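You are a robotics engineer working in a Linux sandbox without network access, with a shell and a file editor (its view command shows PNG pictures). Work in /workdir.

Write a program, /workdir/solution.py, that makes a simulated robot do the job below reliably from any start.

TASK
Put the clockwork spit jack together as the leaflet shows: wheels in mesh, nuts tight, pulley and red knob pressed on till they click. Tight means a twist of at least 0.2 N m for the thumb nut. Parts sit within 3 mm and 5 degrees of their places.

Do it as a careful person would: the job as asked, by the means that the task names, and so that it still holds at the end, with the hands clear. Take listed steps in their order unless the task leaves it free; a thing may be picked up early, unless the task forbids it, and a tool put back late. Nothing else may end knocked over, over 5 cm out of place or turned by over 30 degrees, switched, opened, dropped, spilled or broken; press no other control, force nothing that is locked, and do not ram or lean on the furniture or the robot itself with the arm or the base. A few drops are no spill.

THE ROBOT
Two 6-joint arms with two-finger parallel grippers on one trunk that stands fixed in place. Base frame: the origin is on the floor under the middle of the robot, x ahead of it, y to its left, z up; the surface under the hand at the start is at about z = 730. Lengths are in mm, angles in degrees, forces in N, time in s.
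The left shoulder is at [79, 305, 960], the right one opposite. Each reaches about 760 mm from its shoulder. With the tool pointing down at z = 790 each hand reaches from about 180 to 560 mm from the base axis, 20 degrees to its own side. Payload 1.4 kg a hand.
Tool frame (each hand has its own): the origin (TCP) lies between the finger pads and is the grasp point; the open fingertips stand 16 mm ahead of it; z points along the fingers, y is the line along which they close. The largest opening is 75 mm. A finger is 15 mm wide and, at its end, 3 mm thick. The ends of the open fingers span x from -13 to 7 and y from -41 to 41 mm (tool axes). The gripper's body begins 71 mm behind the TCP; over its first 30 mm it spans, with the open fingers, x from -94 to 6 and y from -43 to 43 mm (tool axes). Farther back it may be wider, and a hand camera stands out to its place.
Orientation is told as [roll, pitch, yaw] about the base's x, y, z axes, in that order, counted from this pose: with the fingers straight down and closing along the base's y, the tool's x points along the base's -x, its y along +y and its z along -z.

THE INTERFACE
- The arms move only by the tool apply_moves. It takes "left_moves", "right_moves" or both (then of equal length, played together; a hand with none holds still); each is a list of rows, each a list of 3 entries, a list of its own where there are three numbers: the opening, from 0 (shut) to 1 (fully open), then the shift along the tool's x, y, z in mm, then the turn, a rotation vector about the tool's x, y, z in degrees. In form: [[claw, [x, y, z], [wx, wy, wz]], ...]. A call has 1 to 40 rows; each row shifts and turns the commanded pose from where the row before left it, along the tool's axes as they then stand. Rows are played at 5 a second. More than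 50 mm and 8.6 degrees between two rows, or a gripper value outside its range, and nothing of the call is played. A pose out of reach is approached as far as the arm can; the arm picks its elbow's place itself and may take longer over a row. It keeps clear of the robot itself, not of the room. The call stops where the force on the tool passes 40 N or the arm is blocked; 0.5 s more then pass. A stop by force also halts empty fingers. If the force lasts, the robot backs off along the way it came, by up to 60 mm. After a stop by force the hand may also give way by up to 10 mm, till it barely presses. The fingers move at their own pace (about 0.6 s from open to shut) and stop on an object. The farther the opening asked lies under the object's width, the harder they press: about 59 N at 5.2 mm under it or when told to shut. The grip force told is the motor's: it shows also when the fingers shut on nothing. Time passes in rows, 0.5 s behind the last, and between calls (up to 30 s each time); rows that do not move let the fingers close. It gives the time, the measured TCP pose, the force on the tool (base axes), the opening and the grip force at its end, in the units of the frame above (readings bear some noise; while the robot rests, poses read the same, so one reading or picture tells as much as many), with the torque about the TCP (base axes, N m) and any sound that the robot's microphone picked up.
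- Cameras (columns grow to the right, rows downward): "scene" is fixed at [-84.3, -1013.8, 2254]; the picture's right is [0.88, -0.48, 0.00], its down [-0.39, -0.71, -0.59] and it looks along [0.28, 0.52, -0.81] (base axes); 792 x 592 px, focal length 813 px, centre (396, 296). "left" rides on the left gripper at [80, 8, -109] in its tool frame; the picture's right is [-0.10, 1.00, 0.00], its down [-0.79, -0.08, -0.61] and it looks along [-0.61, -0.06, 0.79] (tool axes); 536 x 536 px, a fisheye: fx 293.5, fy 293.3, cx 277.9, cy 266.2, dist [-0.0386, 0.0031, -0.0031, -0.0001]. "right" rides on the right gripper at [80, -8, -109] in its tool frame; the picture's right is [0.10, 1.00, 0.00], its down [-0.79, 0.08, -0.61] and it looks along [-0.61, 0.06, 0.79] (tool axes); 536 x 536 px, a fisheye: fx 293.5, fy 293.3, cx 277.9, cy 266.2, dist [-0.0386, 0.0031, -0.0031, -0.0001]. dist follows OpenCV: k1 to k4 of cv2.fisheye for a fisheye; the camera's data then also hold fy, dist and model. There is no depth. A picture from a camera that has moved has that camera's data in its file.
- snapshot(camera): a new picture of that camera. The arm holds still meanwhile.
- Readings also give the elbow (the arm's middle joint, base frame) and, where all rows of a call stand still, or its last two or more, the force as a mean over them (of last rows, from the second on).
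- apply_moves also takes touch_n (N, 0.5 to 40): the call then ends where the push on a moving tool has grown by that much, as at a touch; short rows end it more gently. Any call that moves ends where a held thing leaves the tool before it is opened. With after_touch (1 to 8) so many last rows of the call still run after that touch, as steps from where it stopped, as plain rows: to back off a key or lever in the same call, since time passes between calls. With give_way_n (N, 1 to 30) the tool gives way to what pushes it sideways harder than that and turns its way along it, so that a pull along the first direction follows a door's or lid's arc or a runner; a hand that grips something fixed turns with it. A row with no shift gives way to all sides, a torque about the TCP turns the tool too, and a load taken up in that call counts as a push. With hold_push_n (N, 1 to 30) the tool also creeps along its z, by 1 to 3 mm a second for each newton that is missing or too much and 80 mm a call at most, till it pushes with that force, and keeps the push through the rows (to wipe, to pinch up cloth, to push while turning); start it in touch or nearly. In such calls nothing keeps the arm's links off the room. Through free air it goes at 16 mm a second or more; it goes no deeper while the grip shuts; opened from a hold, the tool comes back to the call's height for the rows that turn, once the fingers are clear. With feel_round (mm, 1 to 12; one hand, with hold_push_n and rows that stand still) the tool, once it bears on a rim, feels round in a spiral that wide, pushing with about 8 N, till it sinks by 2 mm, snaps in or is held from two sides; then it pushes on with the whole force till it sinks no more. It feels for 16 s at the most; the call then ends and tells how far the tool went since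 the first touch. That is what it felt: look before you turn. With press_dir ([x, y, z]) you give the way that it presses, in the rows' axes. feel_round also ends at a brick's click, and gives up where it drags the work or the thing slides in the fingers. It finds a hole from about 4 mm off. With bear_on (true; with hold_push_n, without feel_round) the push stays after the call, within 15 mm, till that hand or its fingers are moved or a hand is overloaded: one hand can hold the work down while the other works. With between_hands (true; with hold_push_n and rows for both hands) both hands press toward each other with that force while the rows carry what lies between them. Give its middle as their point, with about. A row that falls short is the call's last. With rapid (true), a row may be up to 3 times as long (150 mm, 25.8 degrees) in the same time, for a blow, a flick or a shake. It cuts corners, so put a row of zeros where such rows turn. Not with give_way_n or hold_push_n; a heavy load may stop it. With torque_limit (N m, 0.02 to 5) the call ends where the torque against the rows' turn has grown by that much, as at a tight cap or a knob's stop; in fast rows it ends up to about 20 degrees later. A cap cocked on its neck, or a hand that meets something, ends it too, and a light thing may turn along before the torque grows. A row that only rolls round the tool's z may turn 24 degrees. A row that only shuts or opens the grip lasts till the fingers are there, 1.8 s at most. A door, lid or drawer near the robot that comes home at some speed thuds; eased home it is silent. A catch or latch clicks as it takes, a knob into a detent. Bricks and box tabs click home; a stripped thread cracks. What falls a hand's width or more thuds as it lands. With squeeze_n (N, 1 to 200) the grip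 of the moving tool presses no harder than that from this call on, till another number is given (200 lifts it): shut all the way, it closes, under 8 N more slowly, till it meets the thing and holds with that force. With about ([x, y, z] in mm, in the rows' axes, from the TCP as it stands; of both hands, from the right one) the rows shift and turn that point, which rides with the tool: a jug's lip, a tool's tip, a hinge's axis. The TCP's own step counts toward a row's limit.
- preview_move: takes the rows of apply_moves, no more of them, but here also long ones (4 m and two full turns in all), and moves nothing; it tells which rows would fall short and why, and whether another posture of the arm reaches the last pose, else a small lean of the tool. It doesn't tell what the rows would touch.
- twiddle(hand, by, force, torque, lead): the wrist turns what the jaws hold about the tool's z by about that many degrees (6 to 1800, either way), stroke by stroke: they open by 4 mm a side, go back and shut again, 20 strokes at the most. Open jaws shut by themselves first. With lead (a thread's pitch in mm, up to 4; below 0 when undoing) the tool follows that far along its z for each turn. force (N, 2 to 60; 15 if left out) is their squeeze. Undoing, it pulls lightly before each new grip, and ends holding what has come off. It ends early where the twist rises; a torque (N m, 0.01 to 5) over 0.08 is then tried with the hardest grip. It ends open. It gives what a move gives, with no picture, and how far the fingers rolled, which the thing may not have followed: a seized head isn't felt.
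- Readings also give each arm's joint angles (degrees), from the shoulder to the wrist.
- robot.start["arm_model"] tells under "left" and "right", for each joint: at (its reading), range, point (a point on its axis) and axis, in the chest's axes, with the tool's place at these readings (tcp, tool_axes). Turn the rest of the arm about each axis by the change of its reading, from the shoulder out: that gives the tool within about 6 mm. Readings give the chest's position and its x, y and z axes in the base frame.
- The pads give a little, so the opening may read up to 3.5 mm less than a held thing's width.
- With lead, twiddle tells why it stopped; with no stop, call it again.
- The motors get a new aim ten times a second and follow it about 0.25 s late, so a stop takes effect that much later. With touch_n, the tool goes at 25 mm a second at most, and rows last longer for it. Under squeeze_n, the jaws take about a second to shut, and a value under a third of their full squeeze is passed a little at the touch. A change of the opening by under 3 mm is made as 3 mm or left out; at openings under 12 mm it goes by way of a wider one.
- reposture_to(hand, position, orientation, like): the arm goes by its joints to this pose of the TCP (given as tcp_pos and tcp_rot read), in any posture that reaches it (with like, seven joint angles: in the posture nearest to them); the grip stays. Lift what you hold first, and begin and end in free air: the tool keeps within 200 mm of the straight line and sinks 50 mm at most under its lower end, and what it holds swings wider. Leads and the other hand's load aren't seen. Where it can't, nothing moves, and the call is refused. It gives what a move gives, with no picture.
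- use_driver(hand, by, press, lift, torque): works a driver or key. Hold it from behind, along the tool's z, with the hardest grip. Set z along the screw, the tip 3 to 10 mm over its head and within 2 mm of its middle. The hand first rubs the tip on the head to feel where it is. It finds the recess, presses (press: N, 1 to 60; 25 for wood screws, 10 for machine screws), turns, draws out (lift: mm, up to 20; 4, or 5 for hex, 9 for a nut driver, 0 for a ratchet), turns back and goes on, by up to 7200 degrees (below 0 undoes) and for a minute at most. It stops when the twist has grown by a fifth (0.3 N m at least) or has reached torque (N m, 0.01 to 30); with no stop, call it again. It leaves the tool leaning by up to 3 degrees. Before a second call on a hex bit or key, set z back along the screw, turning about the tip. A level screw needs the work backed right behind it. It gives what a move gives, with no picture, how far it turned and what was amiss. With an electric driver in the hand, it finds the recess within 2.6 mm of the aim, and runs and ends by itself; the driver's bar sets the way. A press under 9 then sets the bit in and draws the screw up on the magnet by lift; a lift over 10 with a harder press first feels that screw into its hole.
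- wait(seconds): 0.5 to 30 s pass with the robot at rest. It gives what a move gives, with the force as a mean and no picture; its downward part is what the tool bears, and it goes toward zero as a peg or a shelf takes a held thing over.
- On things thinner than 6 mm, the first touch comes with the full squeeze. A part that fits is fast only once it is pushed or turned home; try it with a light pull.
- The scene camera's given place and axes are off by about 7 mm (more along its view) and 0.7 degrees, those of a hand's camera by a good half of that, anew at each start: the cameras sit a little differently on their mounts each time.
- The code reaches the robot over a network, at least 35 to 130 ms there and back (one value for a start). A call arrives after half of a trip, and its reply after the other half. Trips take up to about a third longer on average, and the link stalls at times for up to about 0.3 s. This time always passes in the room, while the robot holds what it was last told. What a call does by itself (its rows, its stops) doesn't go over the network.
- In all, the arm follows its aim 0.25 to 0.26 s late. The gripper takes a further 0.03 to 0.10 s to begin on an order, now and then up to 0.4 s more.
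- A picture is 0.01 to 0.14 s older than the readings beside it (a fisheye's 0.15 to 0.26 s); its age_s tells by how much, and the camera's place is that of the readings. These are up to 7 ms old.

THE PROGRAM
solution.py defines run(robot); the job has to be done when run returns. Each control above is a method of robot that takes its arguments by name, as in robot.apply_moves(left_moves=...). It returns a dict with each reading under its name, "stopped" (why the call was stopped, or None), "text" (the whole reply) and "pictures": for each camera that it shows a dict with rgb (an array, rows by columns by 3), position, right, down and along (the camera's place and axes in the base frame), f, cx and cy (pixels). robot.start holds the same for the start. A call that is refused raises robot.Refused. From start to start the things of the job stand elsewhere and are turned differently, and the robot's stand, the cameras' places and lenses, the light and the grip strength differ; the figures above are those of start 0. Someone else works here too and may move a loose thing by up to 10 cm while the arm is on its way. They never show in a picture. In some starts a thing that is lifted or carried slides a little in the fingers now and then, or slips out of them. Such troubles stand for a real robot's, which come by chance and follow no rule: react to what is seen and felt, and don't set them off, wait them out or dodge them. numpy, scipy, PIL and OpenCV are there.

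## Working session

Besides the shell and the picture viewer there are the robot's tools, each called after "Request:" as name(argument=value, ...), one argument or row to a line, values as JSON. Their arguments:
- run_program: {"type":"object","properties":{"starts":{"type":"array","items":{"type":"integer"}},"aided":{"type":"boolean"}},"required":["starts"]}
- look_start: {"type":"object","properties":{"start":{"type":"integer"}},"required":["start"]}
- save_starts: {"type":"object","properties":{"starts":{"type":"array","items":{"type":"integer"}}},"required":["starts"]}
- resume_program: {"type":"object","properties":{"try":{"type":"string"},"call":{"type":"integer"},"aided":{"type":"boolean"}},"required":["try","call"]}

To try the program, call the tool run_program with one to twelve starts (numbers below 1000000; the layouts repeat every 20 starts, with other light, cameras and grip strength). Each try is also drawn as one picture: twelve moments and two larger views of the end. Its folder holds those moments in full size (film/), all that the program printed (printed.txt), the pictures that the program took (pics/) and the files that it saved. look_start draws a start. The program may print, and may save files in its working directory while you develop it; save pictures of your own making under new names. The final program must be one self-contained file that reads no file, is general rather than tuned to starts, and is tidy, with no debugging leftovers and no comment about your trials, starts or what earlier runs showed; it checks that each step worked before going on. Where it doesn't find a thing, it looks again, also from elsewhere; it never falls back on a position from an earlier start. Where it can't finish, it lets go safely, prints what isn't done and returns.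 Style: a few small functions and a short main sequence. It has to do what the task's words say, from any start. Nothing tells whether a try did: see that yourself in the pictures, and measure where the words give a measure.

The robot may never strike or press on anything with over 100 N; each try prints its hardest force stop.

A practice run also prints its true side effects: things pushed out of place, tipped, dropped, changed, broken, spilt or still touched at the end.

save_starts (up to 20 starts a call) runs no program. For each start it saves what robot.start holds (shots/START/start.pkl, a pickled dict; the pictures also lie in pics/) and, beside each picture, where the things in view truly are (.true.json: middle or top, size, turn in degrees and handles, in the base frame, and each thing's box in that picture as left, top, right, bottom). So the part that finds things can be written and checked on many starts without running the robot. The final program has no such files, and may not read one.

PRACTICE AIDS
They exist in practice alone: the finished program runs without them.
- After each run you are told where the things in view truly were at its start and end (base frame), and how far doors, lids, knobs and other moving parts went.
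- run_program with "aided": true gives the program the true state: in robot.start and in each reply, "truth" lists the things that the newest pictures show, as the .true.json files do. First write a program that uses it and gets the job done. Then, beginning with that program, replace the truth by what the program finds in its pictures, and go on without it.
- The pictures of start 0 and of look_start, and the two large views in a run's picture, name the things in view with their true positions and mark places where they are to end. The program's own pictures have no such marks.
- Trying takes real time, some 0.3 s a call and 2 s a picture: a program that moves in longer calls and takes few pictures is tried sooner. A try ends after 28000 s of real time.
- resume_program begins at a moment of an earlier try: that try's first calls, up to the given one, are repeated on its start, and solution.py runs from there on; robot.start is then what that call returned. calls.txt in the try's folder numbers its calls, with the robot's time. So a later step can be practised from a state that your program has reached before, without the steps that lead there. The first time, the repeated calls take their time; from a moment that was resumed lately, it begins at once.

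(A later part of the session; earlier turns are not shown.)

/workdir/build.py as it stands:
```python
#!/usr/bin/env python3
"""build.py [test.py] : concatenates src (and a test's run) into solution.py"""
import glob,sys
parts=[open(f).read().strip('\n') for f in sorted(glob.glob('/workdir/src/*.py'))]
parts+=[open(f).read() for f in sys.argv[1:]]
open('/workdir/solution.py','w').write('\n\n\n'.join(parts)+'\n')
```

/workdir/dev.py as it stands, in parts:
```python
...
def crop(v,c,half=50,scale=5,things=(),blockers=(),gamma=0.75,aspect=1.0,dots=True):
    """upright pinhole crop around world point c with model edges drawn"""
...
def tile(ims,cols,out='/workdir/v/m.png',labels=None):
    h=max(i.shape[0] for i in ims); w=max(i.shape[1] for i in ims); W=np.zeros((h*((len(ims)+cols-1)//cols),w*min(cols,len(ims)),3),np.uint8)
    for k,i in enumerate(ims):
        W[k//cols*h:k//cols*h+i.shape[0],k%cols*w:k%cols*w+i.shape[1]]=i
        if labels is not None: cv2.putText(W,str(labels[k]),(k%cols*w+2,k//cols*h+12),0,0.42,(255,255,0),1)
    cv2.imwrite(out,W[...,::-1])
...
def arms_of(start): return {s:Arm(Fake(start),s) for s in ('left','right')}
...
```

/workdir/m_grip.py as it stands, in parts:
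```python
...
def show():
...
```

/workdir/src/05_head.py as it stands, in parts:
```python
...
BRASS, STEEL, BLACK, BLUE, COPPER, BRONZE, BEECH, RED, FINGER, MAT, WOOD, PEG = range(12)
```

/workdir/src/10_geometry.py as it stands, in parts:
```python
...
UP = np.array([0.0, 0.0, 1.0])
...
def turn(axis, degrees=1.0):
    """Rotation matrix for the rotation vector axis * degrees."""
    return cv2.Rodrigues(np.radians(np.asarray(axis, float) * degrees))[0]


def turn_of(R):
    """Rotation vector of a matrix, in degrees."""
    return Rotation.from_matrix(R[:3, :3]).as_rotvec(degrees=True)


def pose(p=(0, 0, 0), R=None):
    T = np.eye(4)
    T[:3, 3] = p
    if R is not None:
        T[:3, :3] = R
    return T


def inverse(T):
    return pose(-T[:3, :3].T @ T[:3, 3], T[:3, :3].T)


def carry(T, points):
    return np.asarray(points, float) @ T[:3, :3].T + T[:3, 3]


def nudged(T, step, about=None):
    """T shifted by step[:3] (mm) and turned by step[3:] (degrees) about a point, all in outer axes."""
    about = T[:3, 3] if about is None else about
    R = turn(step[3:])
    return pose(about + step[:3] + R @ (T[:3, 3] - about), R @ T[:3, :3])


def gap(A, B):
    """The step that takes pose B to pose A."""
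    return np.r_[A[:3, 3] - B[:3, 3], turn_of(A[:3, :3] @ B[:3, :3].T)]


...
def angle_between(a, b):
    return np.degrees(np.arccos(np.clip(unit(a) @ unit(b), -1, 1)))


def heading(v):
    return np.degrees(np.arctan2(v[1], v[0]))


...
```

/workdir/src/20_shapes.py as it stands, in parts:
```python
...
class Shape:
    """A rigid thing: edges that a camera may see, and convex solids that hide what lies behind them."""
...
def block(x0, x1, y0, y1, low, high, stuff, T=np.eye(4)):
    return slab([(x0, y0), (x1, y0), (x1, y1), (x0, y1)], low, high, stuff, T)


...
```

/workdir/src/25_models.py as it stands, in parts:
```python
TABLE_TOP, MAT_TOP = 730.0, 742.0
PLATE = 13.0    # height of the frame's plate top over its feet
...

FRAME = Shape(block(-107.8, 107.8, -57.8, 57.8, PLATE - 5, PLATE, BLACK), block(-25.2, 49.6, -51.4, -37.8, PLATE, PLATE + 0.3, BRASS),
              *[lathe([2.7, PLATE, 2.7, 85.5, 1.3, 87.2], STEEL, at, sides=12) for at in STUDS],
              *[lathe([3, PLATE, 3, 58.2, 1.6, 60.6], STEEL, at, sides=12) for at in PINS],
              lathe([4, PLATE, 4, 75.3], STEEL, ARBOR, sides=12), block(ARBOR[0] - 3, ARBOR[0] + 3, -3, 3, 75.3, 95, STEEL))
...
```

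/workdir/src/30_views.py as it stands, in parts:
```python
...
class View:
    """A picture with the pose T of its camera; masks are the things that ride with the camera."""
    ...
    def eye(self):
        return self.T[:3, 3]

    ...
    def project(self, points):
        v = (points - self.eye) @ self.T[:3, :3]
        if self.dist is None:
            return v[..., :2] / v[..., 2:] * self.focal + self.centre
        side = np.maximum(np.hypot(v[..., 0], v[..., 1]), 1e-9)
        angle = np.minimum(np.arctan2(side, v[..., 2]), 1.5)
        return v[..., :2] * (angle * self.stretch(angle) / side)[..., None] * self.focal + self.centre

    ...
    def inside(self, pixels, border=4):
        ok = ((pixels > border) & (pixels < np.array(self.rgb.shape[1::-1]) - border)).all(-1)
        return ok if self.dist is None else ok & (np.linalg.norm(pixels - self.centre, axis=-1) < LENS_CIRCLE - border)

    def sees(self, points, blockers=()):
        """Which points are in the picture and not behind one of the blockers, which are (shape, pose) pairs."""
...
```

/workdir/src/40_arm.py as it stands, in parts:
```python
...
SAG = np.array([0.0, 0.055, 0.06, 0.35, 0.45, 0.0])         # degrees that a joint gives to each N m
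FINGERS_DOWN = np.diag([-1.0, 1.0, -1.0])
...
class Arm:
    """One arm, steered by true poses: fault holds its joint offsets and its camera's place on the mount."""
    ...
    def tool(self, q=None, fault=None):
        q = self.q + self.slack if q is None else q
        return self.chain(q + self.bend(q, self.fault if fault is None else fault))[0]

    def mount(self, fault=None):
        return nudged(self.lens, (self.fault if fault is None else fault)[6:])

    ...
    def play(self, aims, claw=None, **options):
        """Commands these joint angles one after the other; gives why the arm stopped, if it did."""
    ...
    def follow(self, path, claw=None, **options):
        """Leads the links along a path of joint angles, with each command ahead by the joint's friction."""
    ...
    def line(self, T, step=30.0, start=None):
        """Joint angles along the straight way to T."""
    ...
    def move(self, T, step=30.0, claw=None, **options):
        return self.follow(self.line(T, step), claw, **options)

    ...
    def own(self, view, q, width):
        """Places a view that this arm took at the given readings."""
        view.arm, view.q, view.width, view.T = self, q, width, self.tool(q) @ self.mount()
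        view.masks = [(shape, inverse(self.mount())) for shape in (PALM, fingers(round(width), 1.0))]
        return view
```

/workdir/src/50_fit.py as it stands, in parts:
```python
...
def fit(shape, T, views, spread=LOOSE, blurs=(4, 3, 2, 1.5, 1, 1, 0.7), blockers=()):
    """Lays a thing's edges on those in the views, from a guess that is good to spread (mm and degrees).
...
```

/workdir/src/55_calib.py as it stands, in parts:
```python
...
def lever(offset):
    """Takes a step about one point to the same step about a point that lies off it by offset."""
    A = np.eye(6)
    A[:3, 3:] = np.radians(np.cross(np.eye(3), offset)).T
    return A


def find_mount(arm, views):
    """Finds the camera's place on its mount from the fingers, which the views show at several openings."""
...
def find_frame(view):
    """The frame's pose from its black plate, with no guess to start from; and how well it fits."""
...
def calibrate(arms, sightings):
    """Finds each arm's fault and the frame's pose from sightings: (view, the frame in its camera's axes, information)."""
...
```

View /workdir/v/m.png

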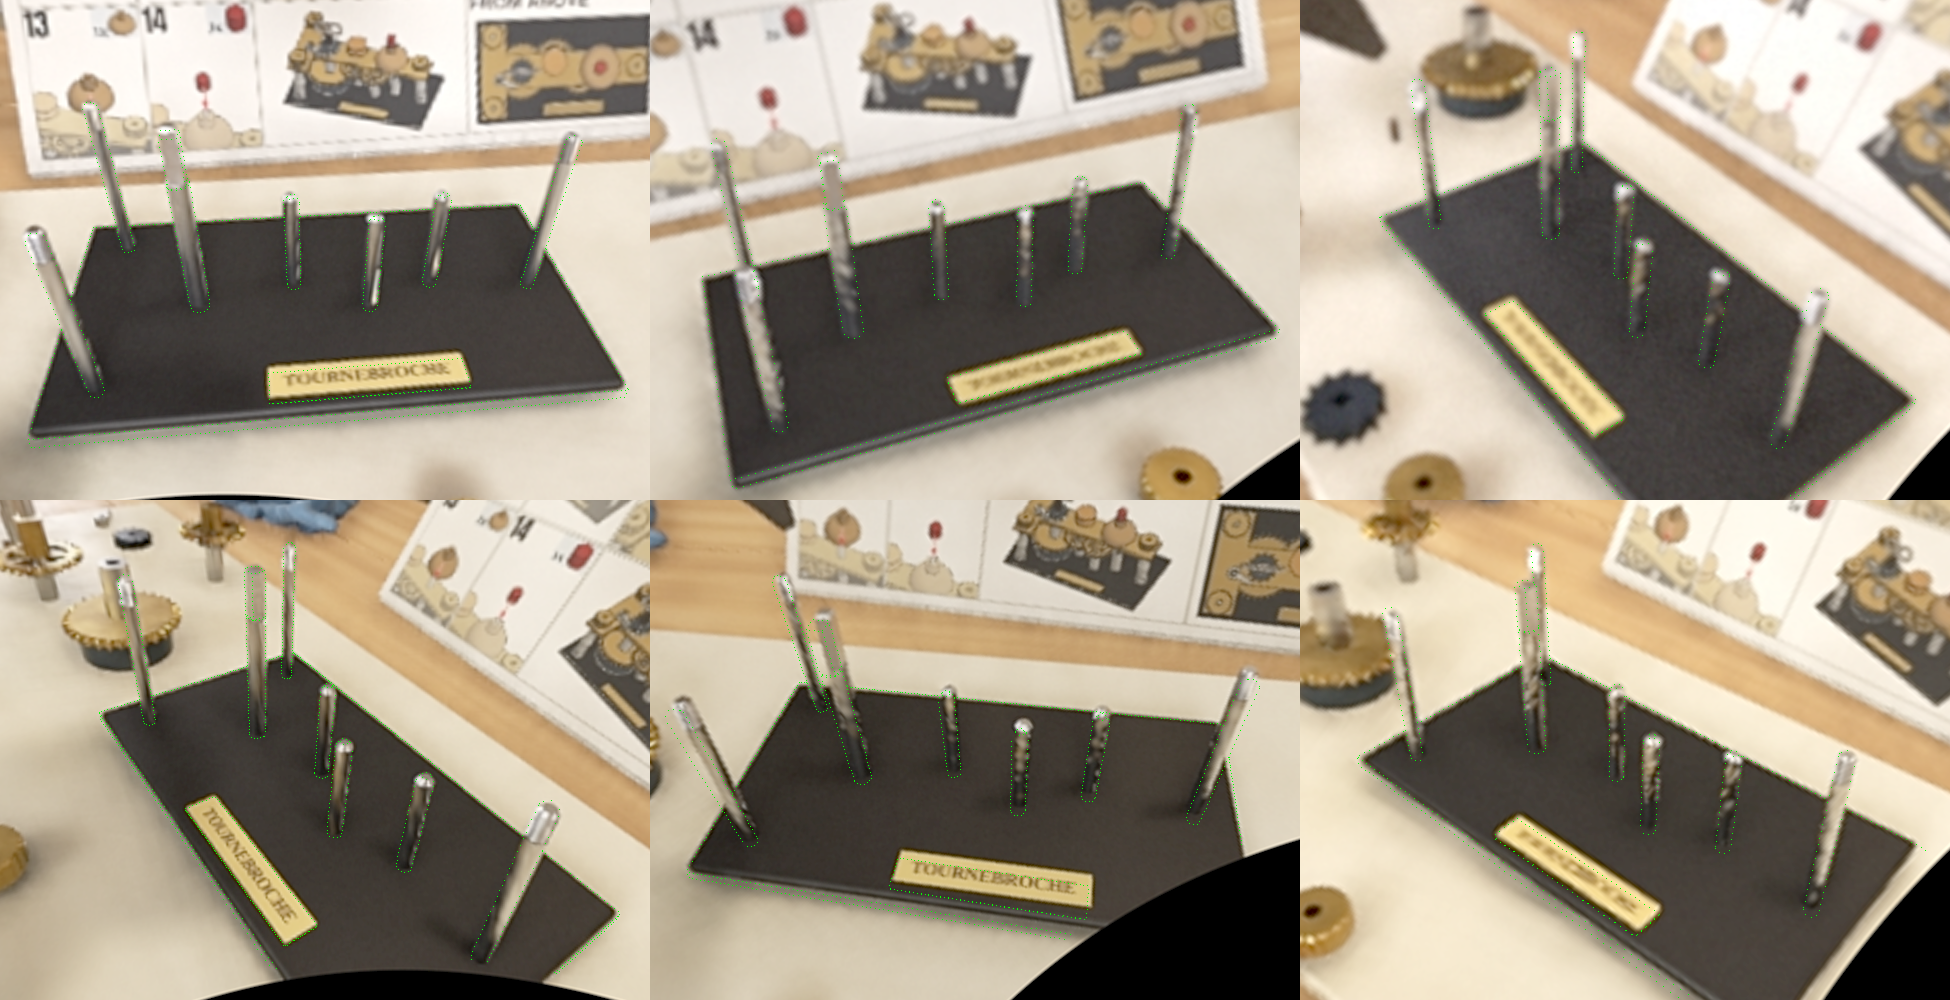

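```bash
cd /workdir && python3 - <<'E'
s=open('src/20_shapes.py').read()
s+='''

def rounded(piece):
    """A piece whose creases don't show."""
    return piece[0], piece[1] & False, piece[2]
'''
open('src/20_shapes.py','w').write(s)
s=open('src/25_models.py').read()
s=s.replace("FRAME = Shape(block(-107.8, 107.8, -57.8, 57.8, PLATE - 5, PLATE, BLACK),","FRAME = Shape(rounded(block(-107.8, 107.8, -57.8, 57.8, PLATE - 4.2, PLATE, BLACK)),")
open('src/25_models.py','w').write(s)
s=open('src/55_calib.py').read()
s+='''

def sight(view, guesses):
    """A sighting of the frame in one view from the best of the guesses, and how well it fits."""
    T, score, information = max((fit(FRAME, T, [view], np.array([3, 3, 3, 1, 1, 1.0]), (2, 1.5, 1, 1, 0.7, 0.7)) for T in guesses), key=lambda b: b[1])
    return (view, inverse(view.T) @ T, information), score
'''
open('src/55_calib.py','w').write(s)
s=open('dev.py').read()
s+='''
def load(path,show=True):
    """calibrated views of a data run"""
    st,log=pickle.load(open(path+'/log.pkl','rb')); A=arms_of(st)
    for l in log: l['v']=A[l['side']].own(View(l['pic']),l['q'],l['width'])
    for side,a in A.items(): find_mount(a,[l['v'] for l in log if l['tag']=='claw' and l['side']==side])
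    S=[]; V=[l['v'] for l in log if l['tag']=='frame']
    for v in V:
        v.arm.own(v,v.q,v.width); T,sc,H=find_frame(v)
        if sc>.45: S.append((v,inverse(v.T)@T,H))
    for it in range(3):
        F,m,sd=calibrate(list(A.values()),S); old={s[0]:s[1] for s in S}; R=[sight(v.arm.own(v,v.q,v.width),[F]+([v.T@old[v]] if v in old else [])) for v in V]; S=[r[0] for r in R if r[1]>.45]
    F,m,sd=calibrate(list(A.values()),S)
    if show: print(path,F[:3,3],turn_of(F)[2:],[(t['centre'],t['yaw']) for t in st['truth'] if 'frame' in t['name']],'\\n',m,np.array([r[1] for r in R]),'\\n',A['left'].fault,A['right'].fault)
    for l in log: A[l['side']].own(l['v'],l['q'],l['width'])
    return st,log,A,F,S
'''
open('dev.py','w').write(s)
E
cat > _t.py <<'E'
from dev import *
P={}
for s in (3,8,12,13):
    st,log,A,F,S=load(f'runs/008_start{s}')
    for l in log:
        for t in l['truth']:
            c=np.array(t['centre'],float); v=l['v']
            if v.sees(c[None])[0] and v.inside(v.project(c),40): P.setdefault(t['name'],[]).append((np.linalg.norm(c-v.eye),v,c,t))
for n in P: print(n,[int(p[0]) for p in sorted(P[n],key=lambda p:p[0])[:6]])
E
python3 _t.py
```

```text
runs/008_start3 [499.84 -16.08 742.  ] [-89.03] [([506.0, -23.0, 790.0], -90.0)] 
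 [ 2.71  9.98  1.19  2.61  2.24  2.47  5.87 15.96] [0.65 0.69 0.73 0.65 0.68 0.63 0.72 0.65] 
 [-0.93 -0.31 -0.42  3.31  1.35  2.69  3.18  4.39 -2.89 -0.37  0.52 -0.  ] [ 1.17 -0.91  0.14 -0.07  0.91 -1.61 -0.26  0.32 -0.01 -0.06 -0.18 -0.24]
runs/008_start8 [ 557.55 -130.37  742.  ] [-90.53] [([556.0, -123.0, 790.0], -90.0)] 
 [1.08 2.71 4.63 3.28 5.8  5.25] [0.65 0.7  0.67 0.68 0.71 0.68] 
 [ 0.69 -0.77 -0.03 -1.7   0.63  2.14 -0.17  0.36  3.22 -0.5   0.   -0.25] [-0.32 -1.    0.04 -0.03  1.35 -0.79  2.7   3.71  5.1  -0.22 -0.22 -0.18]
runs/008_start12 [512.3   68.16 742.  ] [-91.32] [([506.0, 77.0, 790.0], -90.0)] 
 [ 6.    4.65  3.26  6.15  3.67  1.44  1.12 53.61] [0.73 0.65 0.69 0.72 0.68 0.62 0.63 0.6 ] 
 [ 1.43 -0.91 -0.47 -2.08  1.1  -0.31  2.73  4.48 -9.02  0.02  0.43  0.09] [-1.51 -0.37 -0.37  0.49 -0.73 -4.81 -3.62  0.11 -2.55 -0.14 -0.24  0.09]
runs/008_start13 [511.29  -4.75 742.  ] [-87.84] [([506.0, -23.0, 790.0], -90.0)] 
 [4.62 9.94 2.72 3.49 2.79 1.96 4.97 4.39] [0.62 0.69 0.75 0.65 0.64 0.64 0.71 0.68] 
 [-2.04 -0.59 -0.34  1.93  1.52  0.06  1.89  2.05 -5.04 -0.1  -0.14 -0.1 ] [ 2.73 -1.16 -0.41 -3.66  1.53 -0.65  4.72 -2.66  1.68  0.24  0.03 -0.25]
spring barrel [238, 255, 267, 269, 276, 281]
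large wheel [145, 151, 163, 165, 211, 223]
small wheel [153, 226, 228, 232, 234, 238]
fan fly [229, 240, 240, 240, 241, 245]
steel pillar [153, 157, 209, 223, 232, 239]
steel pawl [213, 227, 240, 244, 253, 265]
jack frame [204, 214, 215, 215, 217, 218]
brass bridge [183, 184, 187, 189, 189, 191]
winding key [203, 204, 210, 214, 216, 216]
bronze bell [212, 215, 218, 226, 231, 248]
thumb nut [218, 222, 224, 224, 230, 232]
ratchet [210, 223, 224, 227, 233, 234]
```

```bash
cd /workdir && cat > t/common.py <<'E'
import pickle
def tp(p,pitch,yaw,roll=0): return pose(p,turn(UP,yaw)@turn([0,1,0],-pitch)@turn(UP,roll)@FINGERS_DOWN)
def viewpose(a,target,dist,pitch,side=0,roll=0,off=8):
    az=heading(np.array(target)-a.base)+side
    T=tp([0,0,0],pitch,az,roll); d=T[:3,:3]@[-np.sin(np.radians(off)),0,np.cos(np.radians(off))]
    T[:3,3]=np.array(target)-d*dist-T[:3,:3]@a.lens[:3,3]
    return T
def travel(a,T,z=900,**k):
    h=a.tool(); up=h.copy(); up[2,3]=max(h[2,3],z); ov=T.copy(); ov[2,3]=max(T[2,3],z)
    p=a.line(up); p+=a.line(ov,start=p[-1]); p+=a.line(T,start=p[-1]); a.follow(p+[p[-1]],**k)
HP=np.array([[7,40,16],[7,-40,16],[-94,62,-60],[-94,-62,-60],[9,62,-60],[9,-62,-60]]+[[80+i*25,j*28,-115+k*25] for i in(-1,1) for j in(-1,1) for k in(-1,1)],float)
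class Ctx:
    def __init__(s,robot):
        s.robot=robot; s.L,s.R=Arm(robot,'left'),Arm(robot,'right'); s.log=[]; s.truth={}; s.see(robot.start.get('truth'))
        s.park={s.L:tp([250,480,950],0,20),s.R:tp([250,-480,950],0,-20)}
    def see(s,th):
        for t in th or []:
            if t['name'] not in('thumb nut','steel pillar'): s.truth[t['name']]=t
    def rec(s,a,tag,**k):
        r=s.robot.snapshot(camera=a.side); o=s.L if a is s.R else s.R; s.see(r.get('truth'))
        s.log.append(dict(tag=tag,side=a.side,pic=r['pictures'][a.side],q=a.q+a.slack,width=a.width,truth=r.get('truth'),oq=o.q+o.slack,ow=o.width,**k))
        return a.own(View(r['pictures'][a.side]),a.q+a.slack,a.width)
    def save(s): pickle.dump((s.robot.start,s.log),open('log.pkl','wb'))
    def calib(s,c,many=False):
        V=[]; S=[]
        for a in (s.L,s.R): a.move(s.park[a])
        for a in (s.L,s.R):
            sg=1 if a is s.L else -1
            travel(a,tp([470,sg*330,900],10,0)); vs=[s.rec(a,'claw')]
            a.play([a.aim]*5,claw=0.2); vs.append(s.rec(a,'claw')); find_mount(a,vs); n=0
            for dist,pitch,side,roll in [(300,15,0,0),(230,40,20,0),(260,20,0,-50),(330,45,0,50),(230,35,-25,30),(400,20,0,0),(260,55,0,-30),(380,60,20,10),(220,50,-20,-10),(300,35,0,-40),(350,35,-20,60),(250,5,0,40),(420,45,-10,0),(300,60,-20,20)]:
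                T=viewpose(a,c-[0,0,20],dist,pitch,side,roll,14)
                if carry(T,HP)[:,2].min()<855 or (n>=5 and not many): continue
                try: travel(a,T); V.append(s.rec(a,'frame')); n+=1
                except Stuck: pass
            travel(a,s.park[a])
        for v in V:
            T,sc,H=find_frame(v)
            if sc>.45: S.append((v,inverse(v.T)@T,H))
        for it in range(3):
            F,m,sd=calibrate([s.L,s.R],S); old={x[0]:x[1] for x in S}; R=[sight(v.arm.own(v,v.q,v.width),[F]+([v.T@old[v]] if v in old else [])) for v in V]; S=[r[0] for r in R if r[1]>.45]
        s.F,m,sd=calibrate([s.L,s.R],S)
        t=s.truth.get('jack frame')
        if t: s.W=s.F@inverse(pose([*t['centre'][:2],MAT_TOP],turn(UP,t['yaw'])))
E
cat > t/data.py <<'E'
def run(robot):
    C=Ctx(robot); L,R=C.L,C.R; th=robot.start['truth']
    c=np.array(C.truth['jack frame']['centre'],float); C.calib(c,True); C.save()
    for a in (L,R):
        sg=1 if a is L else -1
        things=[t for t in th if (t['centre'][1]-c[1])*sg>0 and t['name']!='jack frame']
        if a is R: things+=[dict(name='x',centre=[c[0]-85,c[1]-y,750]) for y in (220,290,360)]
        seen=set()
        for t in sorted(things,key=lambda t:t['centre'][1]):
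            if t['name'] in seen and t['name']!='x': continue
            seen.add(t['name']); p=carry(C.W,t['centre'])
            for pitch,side,off in [(45,25,35),(65,-20,25),(25,-20,30)]+([(45,0,45),(55,40,10)] if 'bridge' in t['name'] else []):
                for dist in range(80,250,10):
                    T=viewpose(a,p,dist,pitch,side,0,off); H=carry(T,HP); near=np.abs(H[:,1]-C.F[1,3]).min()<130 or T[0,3]>c[0]+130
                    if H[:,2].min()>(848 if near else 824 if a is L else 808): break
                try: travel(a,T,880); C.rec(a,t['name'])
                except Stuck: pass
        travel(a,C.park[a]); C.save()
    R.play([R.aim]*4,claw=1)
    travel(R,tp([380,-130,900],0,20))
    for cl,yaw,pitch in [(1,20,0),(1,70,0),(0.3,-30,0),(0.3,0,40)]:
        try:
            R.move(tp([380,-130,900],pitch,yaw),claw=cl)
            travel(L,viewpose(L,[380,-130,980],290,82,0,0,20)); C.rec(L,'cross')
        except Stuck: print('skip cross')
    C.save()
E
python3 build.py t/common.py t/data.py
```

```text
(no output)
```

Request:
run_program(
  starts=[13,9,3],
  aided=true,
)

```text
start 13: the program crashed; ended at 251 s after 133 calls; force stops 0; side effects: none; picture: runs/009_start13/film.png
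truly, at the start (base frame, mm): jack frame middle [506.0, -23.0, 790.0], turned -90.0 degrees; spring barrel middle [489.0, 155.0, 769.0], turned -90.0 degrees; large wheel middle [469.0, 247.0, 777.0], turned -90.0 degrees; small wheel middle [584.0, 221.0, 769.0], turned 133.0 degrees; fan fly middle [416.0, 355.0, 769.0], turned 105.0 degrees; steel pillar middle [401.0, 202.0, 770.0], turned 177.0 degrees; steel pillar middle [460.0, 414.0, 770.0], turned 67.0 degrees; steel pillar middle [474.0, 335.0, 770.0], turned -135.0 degrees; brass bridge middle [534.0, -349.0, 776.0], turned -90.0 degrees; ratchet middle [557.0, 315.0, 746.0], turned -61.0 degrees; steel pawl middle [555.0, 374.0, 746.0], turned 53.0 degrees; winding key middle [426.0, -473.0, 751.0], turned -156.0 degrees; bronze bell middle [466.0, -193.0, 757.0], turned -90.0 degrees; thumb nut middle [359.0, -430.0, 740.0], turned -80.0 degrees; thumb nut middle [358.0, -108.0, 740.0], turned 75.0 degrees; thumb nut middle [383.0, 22.0, 749.0], turned -4.0 degrees
truly, at the end (base frame, mm): jack frame middle [506.0, -23.0, 790.0], turned -90.0 degrees; spring barrel middle [489.0, 155.0, 769.0], turned -90.0 degrees; large wheel middle [469.0, 247.0, 777.0], turned -90.0 degrees; small wheel middle [584.0, 221.0, 769.0], turned 133.0 degrees; fan fly middle [416.0, 355.0, 769.0], turned 105.0 degrees; steel pillar middle [401.0, 202.0, 770.0], turned 177.0 degrees; steel pillar middle [460.0, 414.0, 770.0], turned 67.0 degrees; steel pillar middle [474.0, 335.0, 770.0], turned -135.0 degrees; brass bridge middle [534.0, -349.0, 776.0], turned -90.0 degrees; ratchet middle [557.0, 315.0, 746.0], turned -61.0 degrees; steel pawl middle [555.0, 374.0, 746.0], turned 53.0 degrees; winding key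 middle [426.0, -473.0, 751.0], turned -156.0 degrees; bronze bell middle [466.0, -193.0, 757.0], turned -90.0 degrees; thumb nut middle [359.0, -430.0, 740.0], turned -80.0 degrees; thumb nut middle [358.0, -108.0, 740.0], turned 75.0 degrees; thumb nut middle [383.0, 22.0, 749.0], turned -4.0 degrees
Traceback (most recent call last):
  File "solution.py", line 607, in run
    travel(R,tp([380,-130,900],0,20))
    ~~~~~~^^^^^^^^^^^^^^^^^^^^^^^^^^^
  File "solution.py", line 550, in travel
    p=a.line(up); p+=a.line(ov,start=p[-1]); p+=a.line(T,start=p[-1]); a.follow(p+[p[-1]],**k)
  File "solution.py", line 420, in line
    raise Stuck("a pose is out of reach")
<run_path>.Stuck: a pose is out of reach

start 9: the program crashed; ended at 82 s after 44 calls; force stops 0; side effects: none; picture: runs/009_start9/film.png
truly, at the start (base frame, mm): jack frame middle [506.0, 127.0, 790.0], turned -90.0 degrees; spring barrel middle [558.0, 306.0, 769.0], turned -17.0 degrees; large wheel middle [362.0, 195.0, 766.0], turned 137.0 degrees; small wheel middle [457.0, 397.0, 769.0], turned 111.0 degrees; fan fly middle [448.0, 294.0, 769.0], turned -60.0 degrees; steel pillar middle [471.0, 465.0, 770.0], turned 174.0 degrees; steel pillar middle [513.0, 575.0, 758.0], turned -17.0 degrees; steel pillar middle [329.0, 382.0, 737.0], turned 89.0 degrees; brass bridge middle [534.0, -199.0, 776.0], turned -90.0 degrees; ratchet middle [403.0, 29.0, 746.0], turned 122.0 degrees; steel pawl middle [390.0, 320.0, 746.0], turned 20.0 degrees; winding key middle [371.0, -266.0, 763.0], turned 150.0 degrees; bronze bell middle [466.0, -43.0, 757.0], turned -90.0 degrees; thumb nut middle [391.0, 91.0, 749.0], turned -6.0 degrees; thumb nut middle [422.0, -329.0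, 737.0], turned 63.0 degrees; thumb nut middle [452.0, -132.0, 749.0], turned -157.0 degrees
truly, at the end (base frame, mm): jack frame middle [506.0, 127.0, 790.0], turned -90.0 degrees; spring barrel middle [558.0, 306.0, 769.0], turned -17.0 degrees; large wheel middle [362.0, 195.0, 766.0], turned 137.0 degrees; small wheel middle [457.0, 397.0, 769.0], turned 111.0 degrees; fan fly middle [448.0, 294.0, 769.0], turned -60.0 degrees; steel pillar middle [471.0, 465.0, 770.0], turned 174.0 degrees; steel pillar middle [513.0, 575.0, 758.0], turned -17.0 degrees; steel pillar middle [329.0, 382.0, 737.0], turned 89.0 degrees; brass bridge middle [534.0, -199.0, 776.0], turned -90.0 degrees; ratchet middle [403.0, 29.0, 746.0], turned 122.0 degrees; steel pawl middle [390.0, 320.0, 746.0], turned 20.0 degrees; winding key middle [371.0, -266.0, 763.0], turned 150.0 degrees; bronze bell middle [466.0, -43.0, 757.0], turned -90.0 degrees; thumb nut middle [391.0, 91.0, 749.0], turned -6.0 degrees; thumb nut middle [422.0, -329.0, 737.0], turned 63.0 degrees; thumb nut middle [452.0, -132.0, 749.0], turned -157.0 degrees
Traceback (most recent call last):
  File "solution.py", line 605, in run
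    travel(a,C.park[a]); C.save()
    ~~~~~~^^^^^^^^^^^^^
  File "solution.py", line 550, in travel
    p=a.line(up); p+=a.line(ov,start=p[-1]); p+=a.line(T,start=p[-1]); a.follow(p+[p[-1]],**k)
  File "solution.py", line 420, in line
    raise Stuck("a pose is out of reach")
<run_path>.Stuck: a pose is out of reach

start 3: the program crashed; ended at 237 s after 125 calls; force stops 1, the hardest at 40 N; side effects: none; picture: runs/009_start3/film.png
truly, at the start (base frame, mm): jack frame middle [506.0, -23.0, 790.0], turned -90.0 degrees; spring barrel middle [519.0, 151.0, 769.0], turned 139.0 degrees; large wheel middle [443.0, 257.0, 777.0], turned -45.0 degrees; small wheel middle [444.0, 337.0, 769.0], turned -180.0 degrees; fan fly middle [542.0, 409.0, 769.0], turned -144.0 degrees; steel pillar middle [519.0, 352.0, 770.0], turned -171.0 degrees; steel pillar middle [563.0, 225.0, 770.0], turned 158.0 degrees; steel pillar middle [326.0, 278.0, 737.0], turned -88.0 degrees; brass bridge middle [534.0, -349.0, 776.0], turned -90.0 degrees; ratchet middle [356.0, 337.0, 741.0], turned -74.0 degrees; steel pawl middle [385.0, 407.0, 746.0], turned -30.0 degrees; winding key middle [379.0, -233.0, 763.0], turned -82.0 degrees; bronze bell middle [389.0, -47.0, 757.0], turned 131.0 degrees; thumb nut middle [455.0, -371.0, 749.0], turned -10.0 degrees; thumb nut middle [380.0, 52.0, 749.0], turned 75.0 degrees; thumb nut middle [453.0, -499.0, 737.0], turned -103.0 degrees
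truly, at the end (base frame, mm): jack frame middle [506.0, -23.0, 790.0], turned -90.0 degrees; spring barrel middle [519.0, 151.0, 769.0], turned 139.0 degrees; large wheel middle [443.0, 257.0, 777.0], turned -45.0 degrees; small wheel middle [444.0, 337.0, 769.0], turned -180.0 degrees; fan fly middle [542.0, 409.0, 769.0], turned -144.0 degrees; steel pillar middle [519.0, 352.0, 770.0], turned -171.0 degrees; steel pillar middle [563.0, 225.0, 770.0], turned 158.0 degrees; steel pillar middle [326.0, 278.0, 737.0], turned -88.0 degrees; brass bridge middle [534.0, -349.0, 776.0], turned -90.0 degrees; ratchet middle [356.0, 337.0, 741.0], turned -74.0 degrees; steel pawl middle [385.0, 407.0, 746.0], turned -30.0 degrees; winding key middle [379.0, -233.0, 763.0], turned -82.0 degrees; bronze bell middle [389.0, -47.0, 757.0], turned 131.0 degrees; thumb nut middle [455.0, -371.0, 749.0], turned -10.0 degrees; thumb nut middle [380.0, 52.0, 749.0], turned 75.0 degrees; thumb nut middle [453.0, -499.0, 737.0], turned -103.0 degrees
Traceback (most recent call last):
  File "solution.py", line 607, in run
    travel(R,tp([380,-130,900],0,20))
    ~~~~~~^^^^^^^^^^^^^^^^^^^^^^^^^^^
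  File "solution.py", line 550, in travel
    p=a.line(up); p+=a.line(ov,start=p[-1]); p+=a.line(T,start=p[-1]); a.follow(p+[p[-1]],**k)
  File "solution.py", line 420, in line
    raise Stuck("a pose is out of reach")
<run_path>.Stuck: a pose is out of reach
```

```bash
cd /workdir && grep -n -i -B1 -A1 "stop\|force" runs/009_start3/calls.txt | head -20 | cut -c1-250; cat > _t.py <<'E'
from dev import *
for s in (3,13,9):
    st,log,A,F,S=load(f'runs/009_start{s}')
    print([(l['tag'][-6:],int(l['v'].eye[2])) for l in log if l['tag'] not in('frame','claw')])
a=A['left']; print(a.limits,a.zero,a.pivots,a.axes,a.tip)
E
python3 _t.py
```

```text
runs/009_start3 [499.26 -15.05 742.  ] [-88.87] [([506.0, -23.0, 790.0], -90.0)] 
 [14.7  27.5   3.84  5.96  3.43  3.91  3.29  1.5   6.14  5.88 13.87  1.89  1.68  8.4   5.15] [0.65 0.75 0.67 0.7  0.7  0.68 0.66 0.72 0.67 0.69 0.65 0.71 0.64 0.67 0.67] 
 [-0.99 -0.39 -0.16  3.2   1.48  2.88  3.38  4.57 -3.52 -0.23  0.55 -0.  ] [ 1.33 -0.82  0.13 -0.14  0.93 -1.44 -0.14  0.14 -0.83 -0.09 -0.15 -0.29]
[('mb nut', 870), ('mb nut', 967), ('barrel', 889), ('barrel', 849), ('barrel', 989), ('pillar', 891), ('pillar', 850), ('pillar', 988), (' wheel', 897), (' wheel', 989), (' wheel', 892), (' wheel', 987), ('atchet', 869), ('atchet', 966), ('l pawl', 872), ('l pawl', 970), ('an fly', 896), ('an fly', 854), ('an fly', 994), ('mb nut', 776), ('mb nut', 744), ('mb nut', 874), ('x', 869), ('x', 827), ('x', 964), ('bridge', 895), ('bridge', 854), ('bridge', 969), ('bridge', 854), ('bridge', 918), ('x', 870), ('x', 966), ('x', 869), ('x', 871), ('x', 1009), ('ng key', 928), ('ng key', 1014), ('e bell', 917), ('e bell', 877), ('e bell', 1013)]
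runs/009_start13 [511.01  -4.23 742.  ] [-87.76] [([506.0, -23.0, 790.0], -90.0)] 
 [10.67 25.99  3.49  5.23  1.57  4.91  2.84  1.17  7.92  0.1   5.76  0.66  1.04  3.51  1.28] [0.62 0.72 0.64 0.7  0.69 0.69 0.66 0.73 0.66 0.69 0.67 0.71 0.65 0.69 0.69] 
 [-2.04 -0.63 -0.06  1.71  1.74  0.37  2.23  2.68 -5.81  0.08 -0.14  0.07] [ 2.81 -1.04 -0.29 -3.98  1.46 -0.74  4.98 -2.57  0.5   0.24  0.05 -0.18]
[('mb nut', 874), ('mb nut', 832), ('mb nut', 971), ('barrel', 892), ('barrel', 852), ('barrel', 993), ('pillar', 893), ('pillar', 993), (' wheel', 894), (' wheel', 852), (' wheel', 993), (' wheel', 902), (' wheel', 859), (' wheel', 993), ('atchet', 872), ('atchet', 828), ('atchet', 969), ('an fly', 892), ('an fly', 992), ('l pawl', 869), ('l pawl', 828), ('l pawl', 970), ('ng key', 785), ('ng key', 745), ('ng key', 883), ('mb nut', 871), ('mb nut', 967), ('x', 880), ('x', 839), ('x', 976), ('bridge', 908), ('bridge', 864), ('bridge', 987), ('bridge', 865), ('bridge', 932), ('x', 880), ('x', 838), ('x', 977), ('x', 881), ('x', 870), ('x', 1005), ('e bell', 917), ('e bell', 875), ('e bell', 1011)]
runs/009_start9 [512.08 127.76 742.  ] [-89.98] [([506.0, 127.0, 790.0], -90.0)] 
 [ 1.98  3.45 20.28  0.41  3.16  1.78  1.67  1.52 18.02  4.22  3.49  1.08  7.8 ] [0.72 0.66 0.68 0.64 0.7  0.68 0.67 0.71 0.58 0.56 0.58 0.55 0.56] 
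 [-0.13 -0.9  -0.14 -1.35  0.55  1.72  1.61  1.44 -1.57 -0.04 -0.32  0.13] [ 0.39 -0.8  -0.23 -1.27  1.3  -1.45  1.48  4.26 -5.92 -0.02 -0.11 -0.19]
[]
[[-148.  173.]
 [ -88.  118.]
 [   2.  175.]
 [ -88.   88.]
 [   2.  178.]
 [-118.  118.]] [-35.76   4.62  90.37  84.47  90.49 -35.54] [[  60.   300.1  919.2]
 [  76.2  311.8  960.1]
 [  93.5  324.2 1223.2]
 [ 295.8  469.9 1261.7]
 [ 328.4  493.4 1188.1]
 [ 296.4  470.8 1152.4]] [[ 0.    0.   -1.  ]
 [-0.58  0.81  0.  ]
 [-0.58  0.81  0.  ]
 [-0.58  0.81  0.  ]
 [ 0.81  0.58  0.01]
 [-0.   -0.01  1.  ]] [[  -1.     -0.      0.    252.8 ]
 [  -0.      1.      0.01  472.2 ]
 [  -0.      0.01   -1.   1021.3 ]
 [   0.      0.      0.      1.  ]]
```

```bash
cd /workdir && ls runs/009_start3; sed -n 70,92p runs/009_start3/calls.txt | cut -c1-200; cat > _t.py <<'E'
from dev import *
st,log,A,F,S=load(f'runs/009_start3',False)
for l in log[34:46]: print(l['tag'],l['side'],l['q'],l['v'].arm.tool(l['q'])[:3,3],l['v'].eye)
print(st['text'][:1500])
E
python3 _t.py
```

```text
calls.txt
film
film.png
log.pkl
pics
printed.txt
solution.py
70 132.4 s snapshot
71 136.4 s apply_moves
72 136.4 s snapshot
73 140.2 s apply_moves
74 140.3 s snapshot
75 143.6 s apply_moves
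76 143.7 s snapshot
77 147.5 s apply_moves
78 147.5 s snapshot
79 150.5 s apply_moves
80 150.5 s snapshot
81 153.3 s apply_moves
82 156.9 s apply_moves
83 156.9 s snapshot
84 161.4 s apply_moves
85 161.4 s snapshot
86 165.0 s apply_moves
87 165.1 s snapshot
88 168.8 s apply_moves
89 168.9 s snapshot
90 173.1 s apply_moves
91 173.1 s snapshot
92 176.3 s apply_moves
steel pawl left [-25.94 -13.81 134.71  33.41  77.66 -27.58] [289.99 402.02 904.09] [167.68 413.76 970.71]
fan fly left [  2.97  10.3  125.89   3.31 115.96  28.85] [450.6  342.36 875.67] [335.95 265.1  896.27]
fan fly left [-29.68   4.97 148.78 -37.61  55.95 -20.37] [423.07 424.35 883.44] [288.78 450.14 854.52]
fan fly left [-17.29  17.63  96.36  39.46  78.57 -24.7 ] [447.54 414.8  928.21] [326.8  438.83 994.4 ]
thumb nut right [-42.82  26.67 144.6  -28.34  61.69 -29.89] [ 354.32 -485.78  756.15] [ 218.57 -490.84  776.94]
thumb nut right [ -5.26  36.6  158.24 -72.81 125.66  21.71] [ 387.11 -409.52  771.25] [ 286.82 -319.44  744.53]
thumb nut right [-20.54  22.55 120.18  15.   100.29  26.48] [ 404.23 -434.81  808.02] [ 316.41 -352.39  874.21]
x right [-34.02  -9.35 153.14   1.67  59.03 -34.18] [ 319.62 -394.51  848.23] [ 188.88 -430.96  869.76]
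x right [ 16.61  -7.91 169.52 -36.1  133.32  28.49] [ 340.47 -315.99  856.16] [ 223.32 -249.95  827.86]
x right [ -5.56  -1.26 125.48  33.75 100.86  27.38] [ 359.67 -337.32  898.23] [ 254.55 -278.27  964.18]
brass bridge right [-20.37   8.25 129.02   4.7   62.96 -28.16] [ 435.47 -373.2   875.12] [ 310.04 -425.35  895.94]
brass bridge right [ 12.45   5.49 148.12 -32.3  123.77  20.5 ] [ 439.84 -292.1   880.81] [ 314.84 -241.36  854.6 ]
clock: 0.0
left_tcp_pos: [312.9, 122.9, 990.3]
left_tcp_rot: [-0.1, -0.6, -0.1]
left_wrist_force: [-0.1, 1.1, -0.6]
left_torque: [0.01, 0.01, -0.02]
left_gripper_width: 75.0
left_gripper_force: 0.0
left_joint angles: [30.9, 15.8, 0.0, 84.1, 79.6, 90.2, 30.9]
left_elbow: [139.0, 253.1, 1214.1]
right_tcp_pos: [328.6, -217.5, 965.4]
right_tcp_rot: [0.5, 0.0, 0.1]
right_wrist_force: [-0.2, -0.9, -0.1]
right_torque: [-0.02, -0.02, -0.04]
right_gripper_width: 75.0
right_gripper_force: 0.1
right_joint angles: [14.5, 11.1, 0.0, 95.7, 73.0, 89.5, 14.5]
right_elbow: [128.1, -282.1, 1219.0]
chest position: [0.0, -0.1, 960.3]
chest axes: [[1.0, 0.0, 0.0], [0.0, 1.0, 0.0], [0.0, 0.0, 1.0]]
```

```bash
cd /workdir && cat > _t.py <<'E'
from dev import *
from scipy.optimize import least_squares
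for path in ('009_start3','009_start13','009_start9'):
    st,log,A,F,S=load(f'runs/{path}',False); t=[t for t in st['truth'] if 'frame' in t['name']][0]; F0=pose([*t['centre'][:2],742],turn(UP,t['yaw']))
    arms=list(A.values()); W=[]
    for v,seen,H in S:
        L=lever(F[:3,3]-v.eye); W.append(np.linalg.cholesky(np.linalg.inv(np.linalg.inv(H)+L*WOBBLE**2@L.T)).T)
    import dev
    SAG0=dev.SAG.copy()
    for name,sw,sb,ss in [('plain',[20,20,.01,.001,.001,5],1e-3,1e-3),('trunk',[20,20,10,2,2,5],1e-3,1e-3),('sag',[20,20,.01,.001,.001,5],1e-3,.5),('bases',[20,20,.01,.001,.001,5],1,1e-3)]:
        sig=np.r_[FAULT_SPREAD,FAULT_SPREAD,sw,np.tile([5,5,5,1,1,.001],2)*sb,np.ones(6)*ss]
        def res(x,pr=True):
            r=[]; dev.SAG[:]=SAG0*(1+x[42:48])
            for (v,seen,H),w in zip(S,W):
                k=arms.index(v.arm); a=v.arm; f=x[12*k:12*k+12]
                T=nudged(nudged(a.tool(v.q,f)@a.mount(f)@seen,x[30+6*k:36+6*k],a.base),x[24:30],np.array([0,0,919.]))
                r.append(w@gap(T,F0))
            if not pr: return np.array(r)
            for k,a in enumerate(arms): r.append(np.linalg.cholesky(a.mount_seen[1]).T@(x[12*k+6:12*k+12]-a.mount_seen[0]))
            return np.r_[np.concatenate(r),x/sig]
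        o=least_squares(res,np.r_[arms[0].fault,arms[1].fault,np.zeros(24)],x_scale=sig)
        print(name,round(2*o.cost),(res(o.x,False)**2).sum(1).round(),'\n  ',o.x[:6],o.x[12:18],o.x[24:30],o.x[30:42] if sb>.1 else '',o.x[42:] if ss>.1 else '')
    dev.SAG[:]=SAG0
E
python3 _t.py
```

```text
plain 124 [15. 25.  5.  7.  4.  4.  4.  2.  6.  6. 12.  2.  2.  8.  4.] 
   [-1.   -0.39 -0.17  3.2   1.49  2.96] [ 1.32 -0.86  0.18 -0.14  0.93 -1.44] [ 7.13  2.28 -0.   -0.   -0.   -1.17]  
trunk 75 [ 9. 16.  2.  4.  3.  3.  2.  3.  4.  4.  5.  1.  1.  3.  0.] 
   [-1.11  0.11 -0.28  3.7   1.04  3.11] [ 1.38 -0.19 -0.11  0.29  0.45 -1.27] [ 8.88  2.19 -5.33 -0.04 -1.13 -1.28]  
sag 105 [13. 23.  3.  4.  3.  2.  4.  1.  4.  4.  8.  2.  1.  6.  3.] 
   [-1.26  0.51 -0.66  3.23  1.35  2.58] [ 1.19  0.05 -0.33 -0.1   0.99 -1.44] [ 4.32  0.87 -0.    0.   -0.   -1.  ]  [ 0.   -0.93 -0.15 -0.12 -0.21  0.  ]
bases 69 [10. 13.  2.  2.  2.  2.  1.  2.  2.  3.  3.  2.  1.  3.  0.] 
   [-0.82 -0.48 -0.19  3.67  0.91  2.9 ] [ 0.48 -0.55  0.01  0.22  0.5  -1.59] [ 7.34  2.   -0.   -0.   -0.   -0.7 ] [ 3.39 -2.1  -4.02  0.32 -0.73  0.   -2.94  2.23 -2.93 -0.14 -0.73  0.  ] 
plain 102 [11. 22.  4.  6.  2.  4.  3.  1.  8.  0.  6.  1.  1.  4.  1.] 
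   [-2.09 -0.63 -0.04  1.7   1.72  0.37] [ 2.84 -1.05 -0.28 -3.99  1.47 -0.71] [-4.41  0.99 -0.   -0.   -0.   -2.25]  
trunk 83 [10. 17.  2.  4.  2.  4.  2.  1.  6.  1.  3.  1.  1.  2.  1.] 
   [-2.15 -0.25 -0.08  1.95  1.44  0.49] [ 2.86 -0.59 -0.41 -3.79  1.16 -0.56] [-3.3   0.91 -2.92 -0.04 -0.74 -2.3 ]  
sag 92 [11. 21.  2.  4.  2.  2.  2.  2.  6.  0.  5.  0.  1.  3.  1.] 
   [-2.28  0.02 -0.39  1.7   1.6   0.1 ] [ 2.75 -0.39 -0.65 -3.97  1.52 -0.7 ] [-6.49 -0.16 -0.    0.   -0.   -2.11]  [ 0.   -0.67 -0.16 -0.03  0.08  0.  ]
bases 72 [11. 14.  2.  3.  2.  3.  2.  1.  5.  1.  2.  1.  1.  2.  0.] 
   [-1.25 -0.82 -0.04  2.    1.31  0.29] [ 1.37 -0.73 -0.29 -3.86  1.21 -0.92] [-4.43  0.32 -0.   -0.   -0.   -1.14] [ 6.22 -2.27 -2.64  0.27 -0.39  0.   -6.5   2.28 -1.03  0.02 -0.49  0.  ] 
plain 78 [ 2.  5. 16.  1.  4.  3.  2.  2. 13.  5.  4.  2.  8.] 
   [-0.12 -0.91 -0.12 -1.37  0.56  1.8 ] [ 0.37 -0.91 -0.1  -1.31  1.23 -1.46] [-5.94 -0.21 -0.    0.   -0.   -0.03]  
trunk 54 [ 2.  1. 11.  1.  3.  3.  1.  2.  8.  2.  4.  2.  3.] 
   [-0.08 -0.47 -0.04 -1.3   0.22  2.25] [ 0.33 -0.49 -0.41 -0.64  0.96 -1.52] [-5.06  2.55 -3.59  0.38 -0.77 -0.27]  
sag 72 [ 4.  5. 16.  0.  3.  2.  2.  4. 10.  4.  3.  2.  5.] 
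   [-0.22 -0.43 -0.28 -1.34  0.47  1.62] [ 0.31 -0.35 -0.32 -1.15  1.32 -1.43] [-7.04 -1.19  0.    0.   -0.    0.08]  [-0.   -0.6  -0.24 -0.29 -0.01  0.  ]
bases 48 [2. 2. 9. 1. 2. 2. 1. 1. 4. 1. 4. 2. 2.] 
   [-0.3  -0.71  0.04 -1.41  0.23  1.93] [-0.06 -1.09 -0.24 -0.6   0.85 -1.71] [-6.04  2.34 -0.    0.   -0.   -0.16] [ 0.41 -2.37  0.04  0.37 -0.46  0.   -0.78  2.52 -4.34 -0.03 -0.49 -0.  ] 
```

```bash
cd /workdir && cat >> dev.py <<'E'
def truthW(st,F):
    t=[t for t in st['truth'] if 'frame' in t['name']][0]; return F@inverse(pose([*t['centre'][:2],742],turn(UP,t['yaw'])))
def partviews(runs=('009_start3','009_start13','008_start3','008_start13','008_start12','008_start8')):
    f='/workdir/v/pv.pkl'; out=[]
    for r in runs:
        st,log,A,F,S=load('/workdir/runs/'+r,False); W=truthW(st,F)
        for t in st['truth']:
            c=carry(W,t['centre']); vs=sorted([l['v'] for l in log if l['v'].sees(c[None])[0] and l['v'].inside(l['v'].project(c),25)],key=lambda v:np.linalg.norm(v.eye-c))
            out.append(dict(run=r,name=t['name'],c=c,yaw=t['yaw']+heading(W[:3,0]),tilt=t.get('tilt',0),views=vs,t=t))
    return out
E
cat > _t.py <<'E'
from dev import *
P=partviews(('009_start3','009_start13')); ims=[]; lab=[]
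for n in ('spring barrel','large wheel','small wheel','fan fly'):
    for p in P:
        if p['name']==n:
            for v in p['views'][:2]: ims.append(crop(v,p['c'],42,5,gamma=.6)); lab.append(f"{n} {np.linalg.norm(v.eye-p['c']):.0f} el{90-angle_between(v.eye-p['c'],UP):.0f}")
tile(ims,4,labels=lab)
E
python3 _t.py
```

```text
(no output)
```

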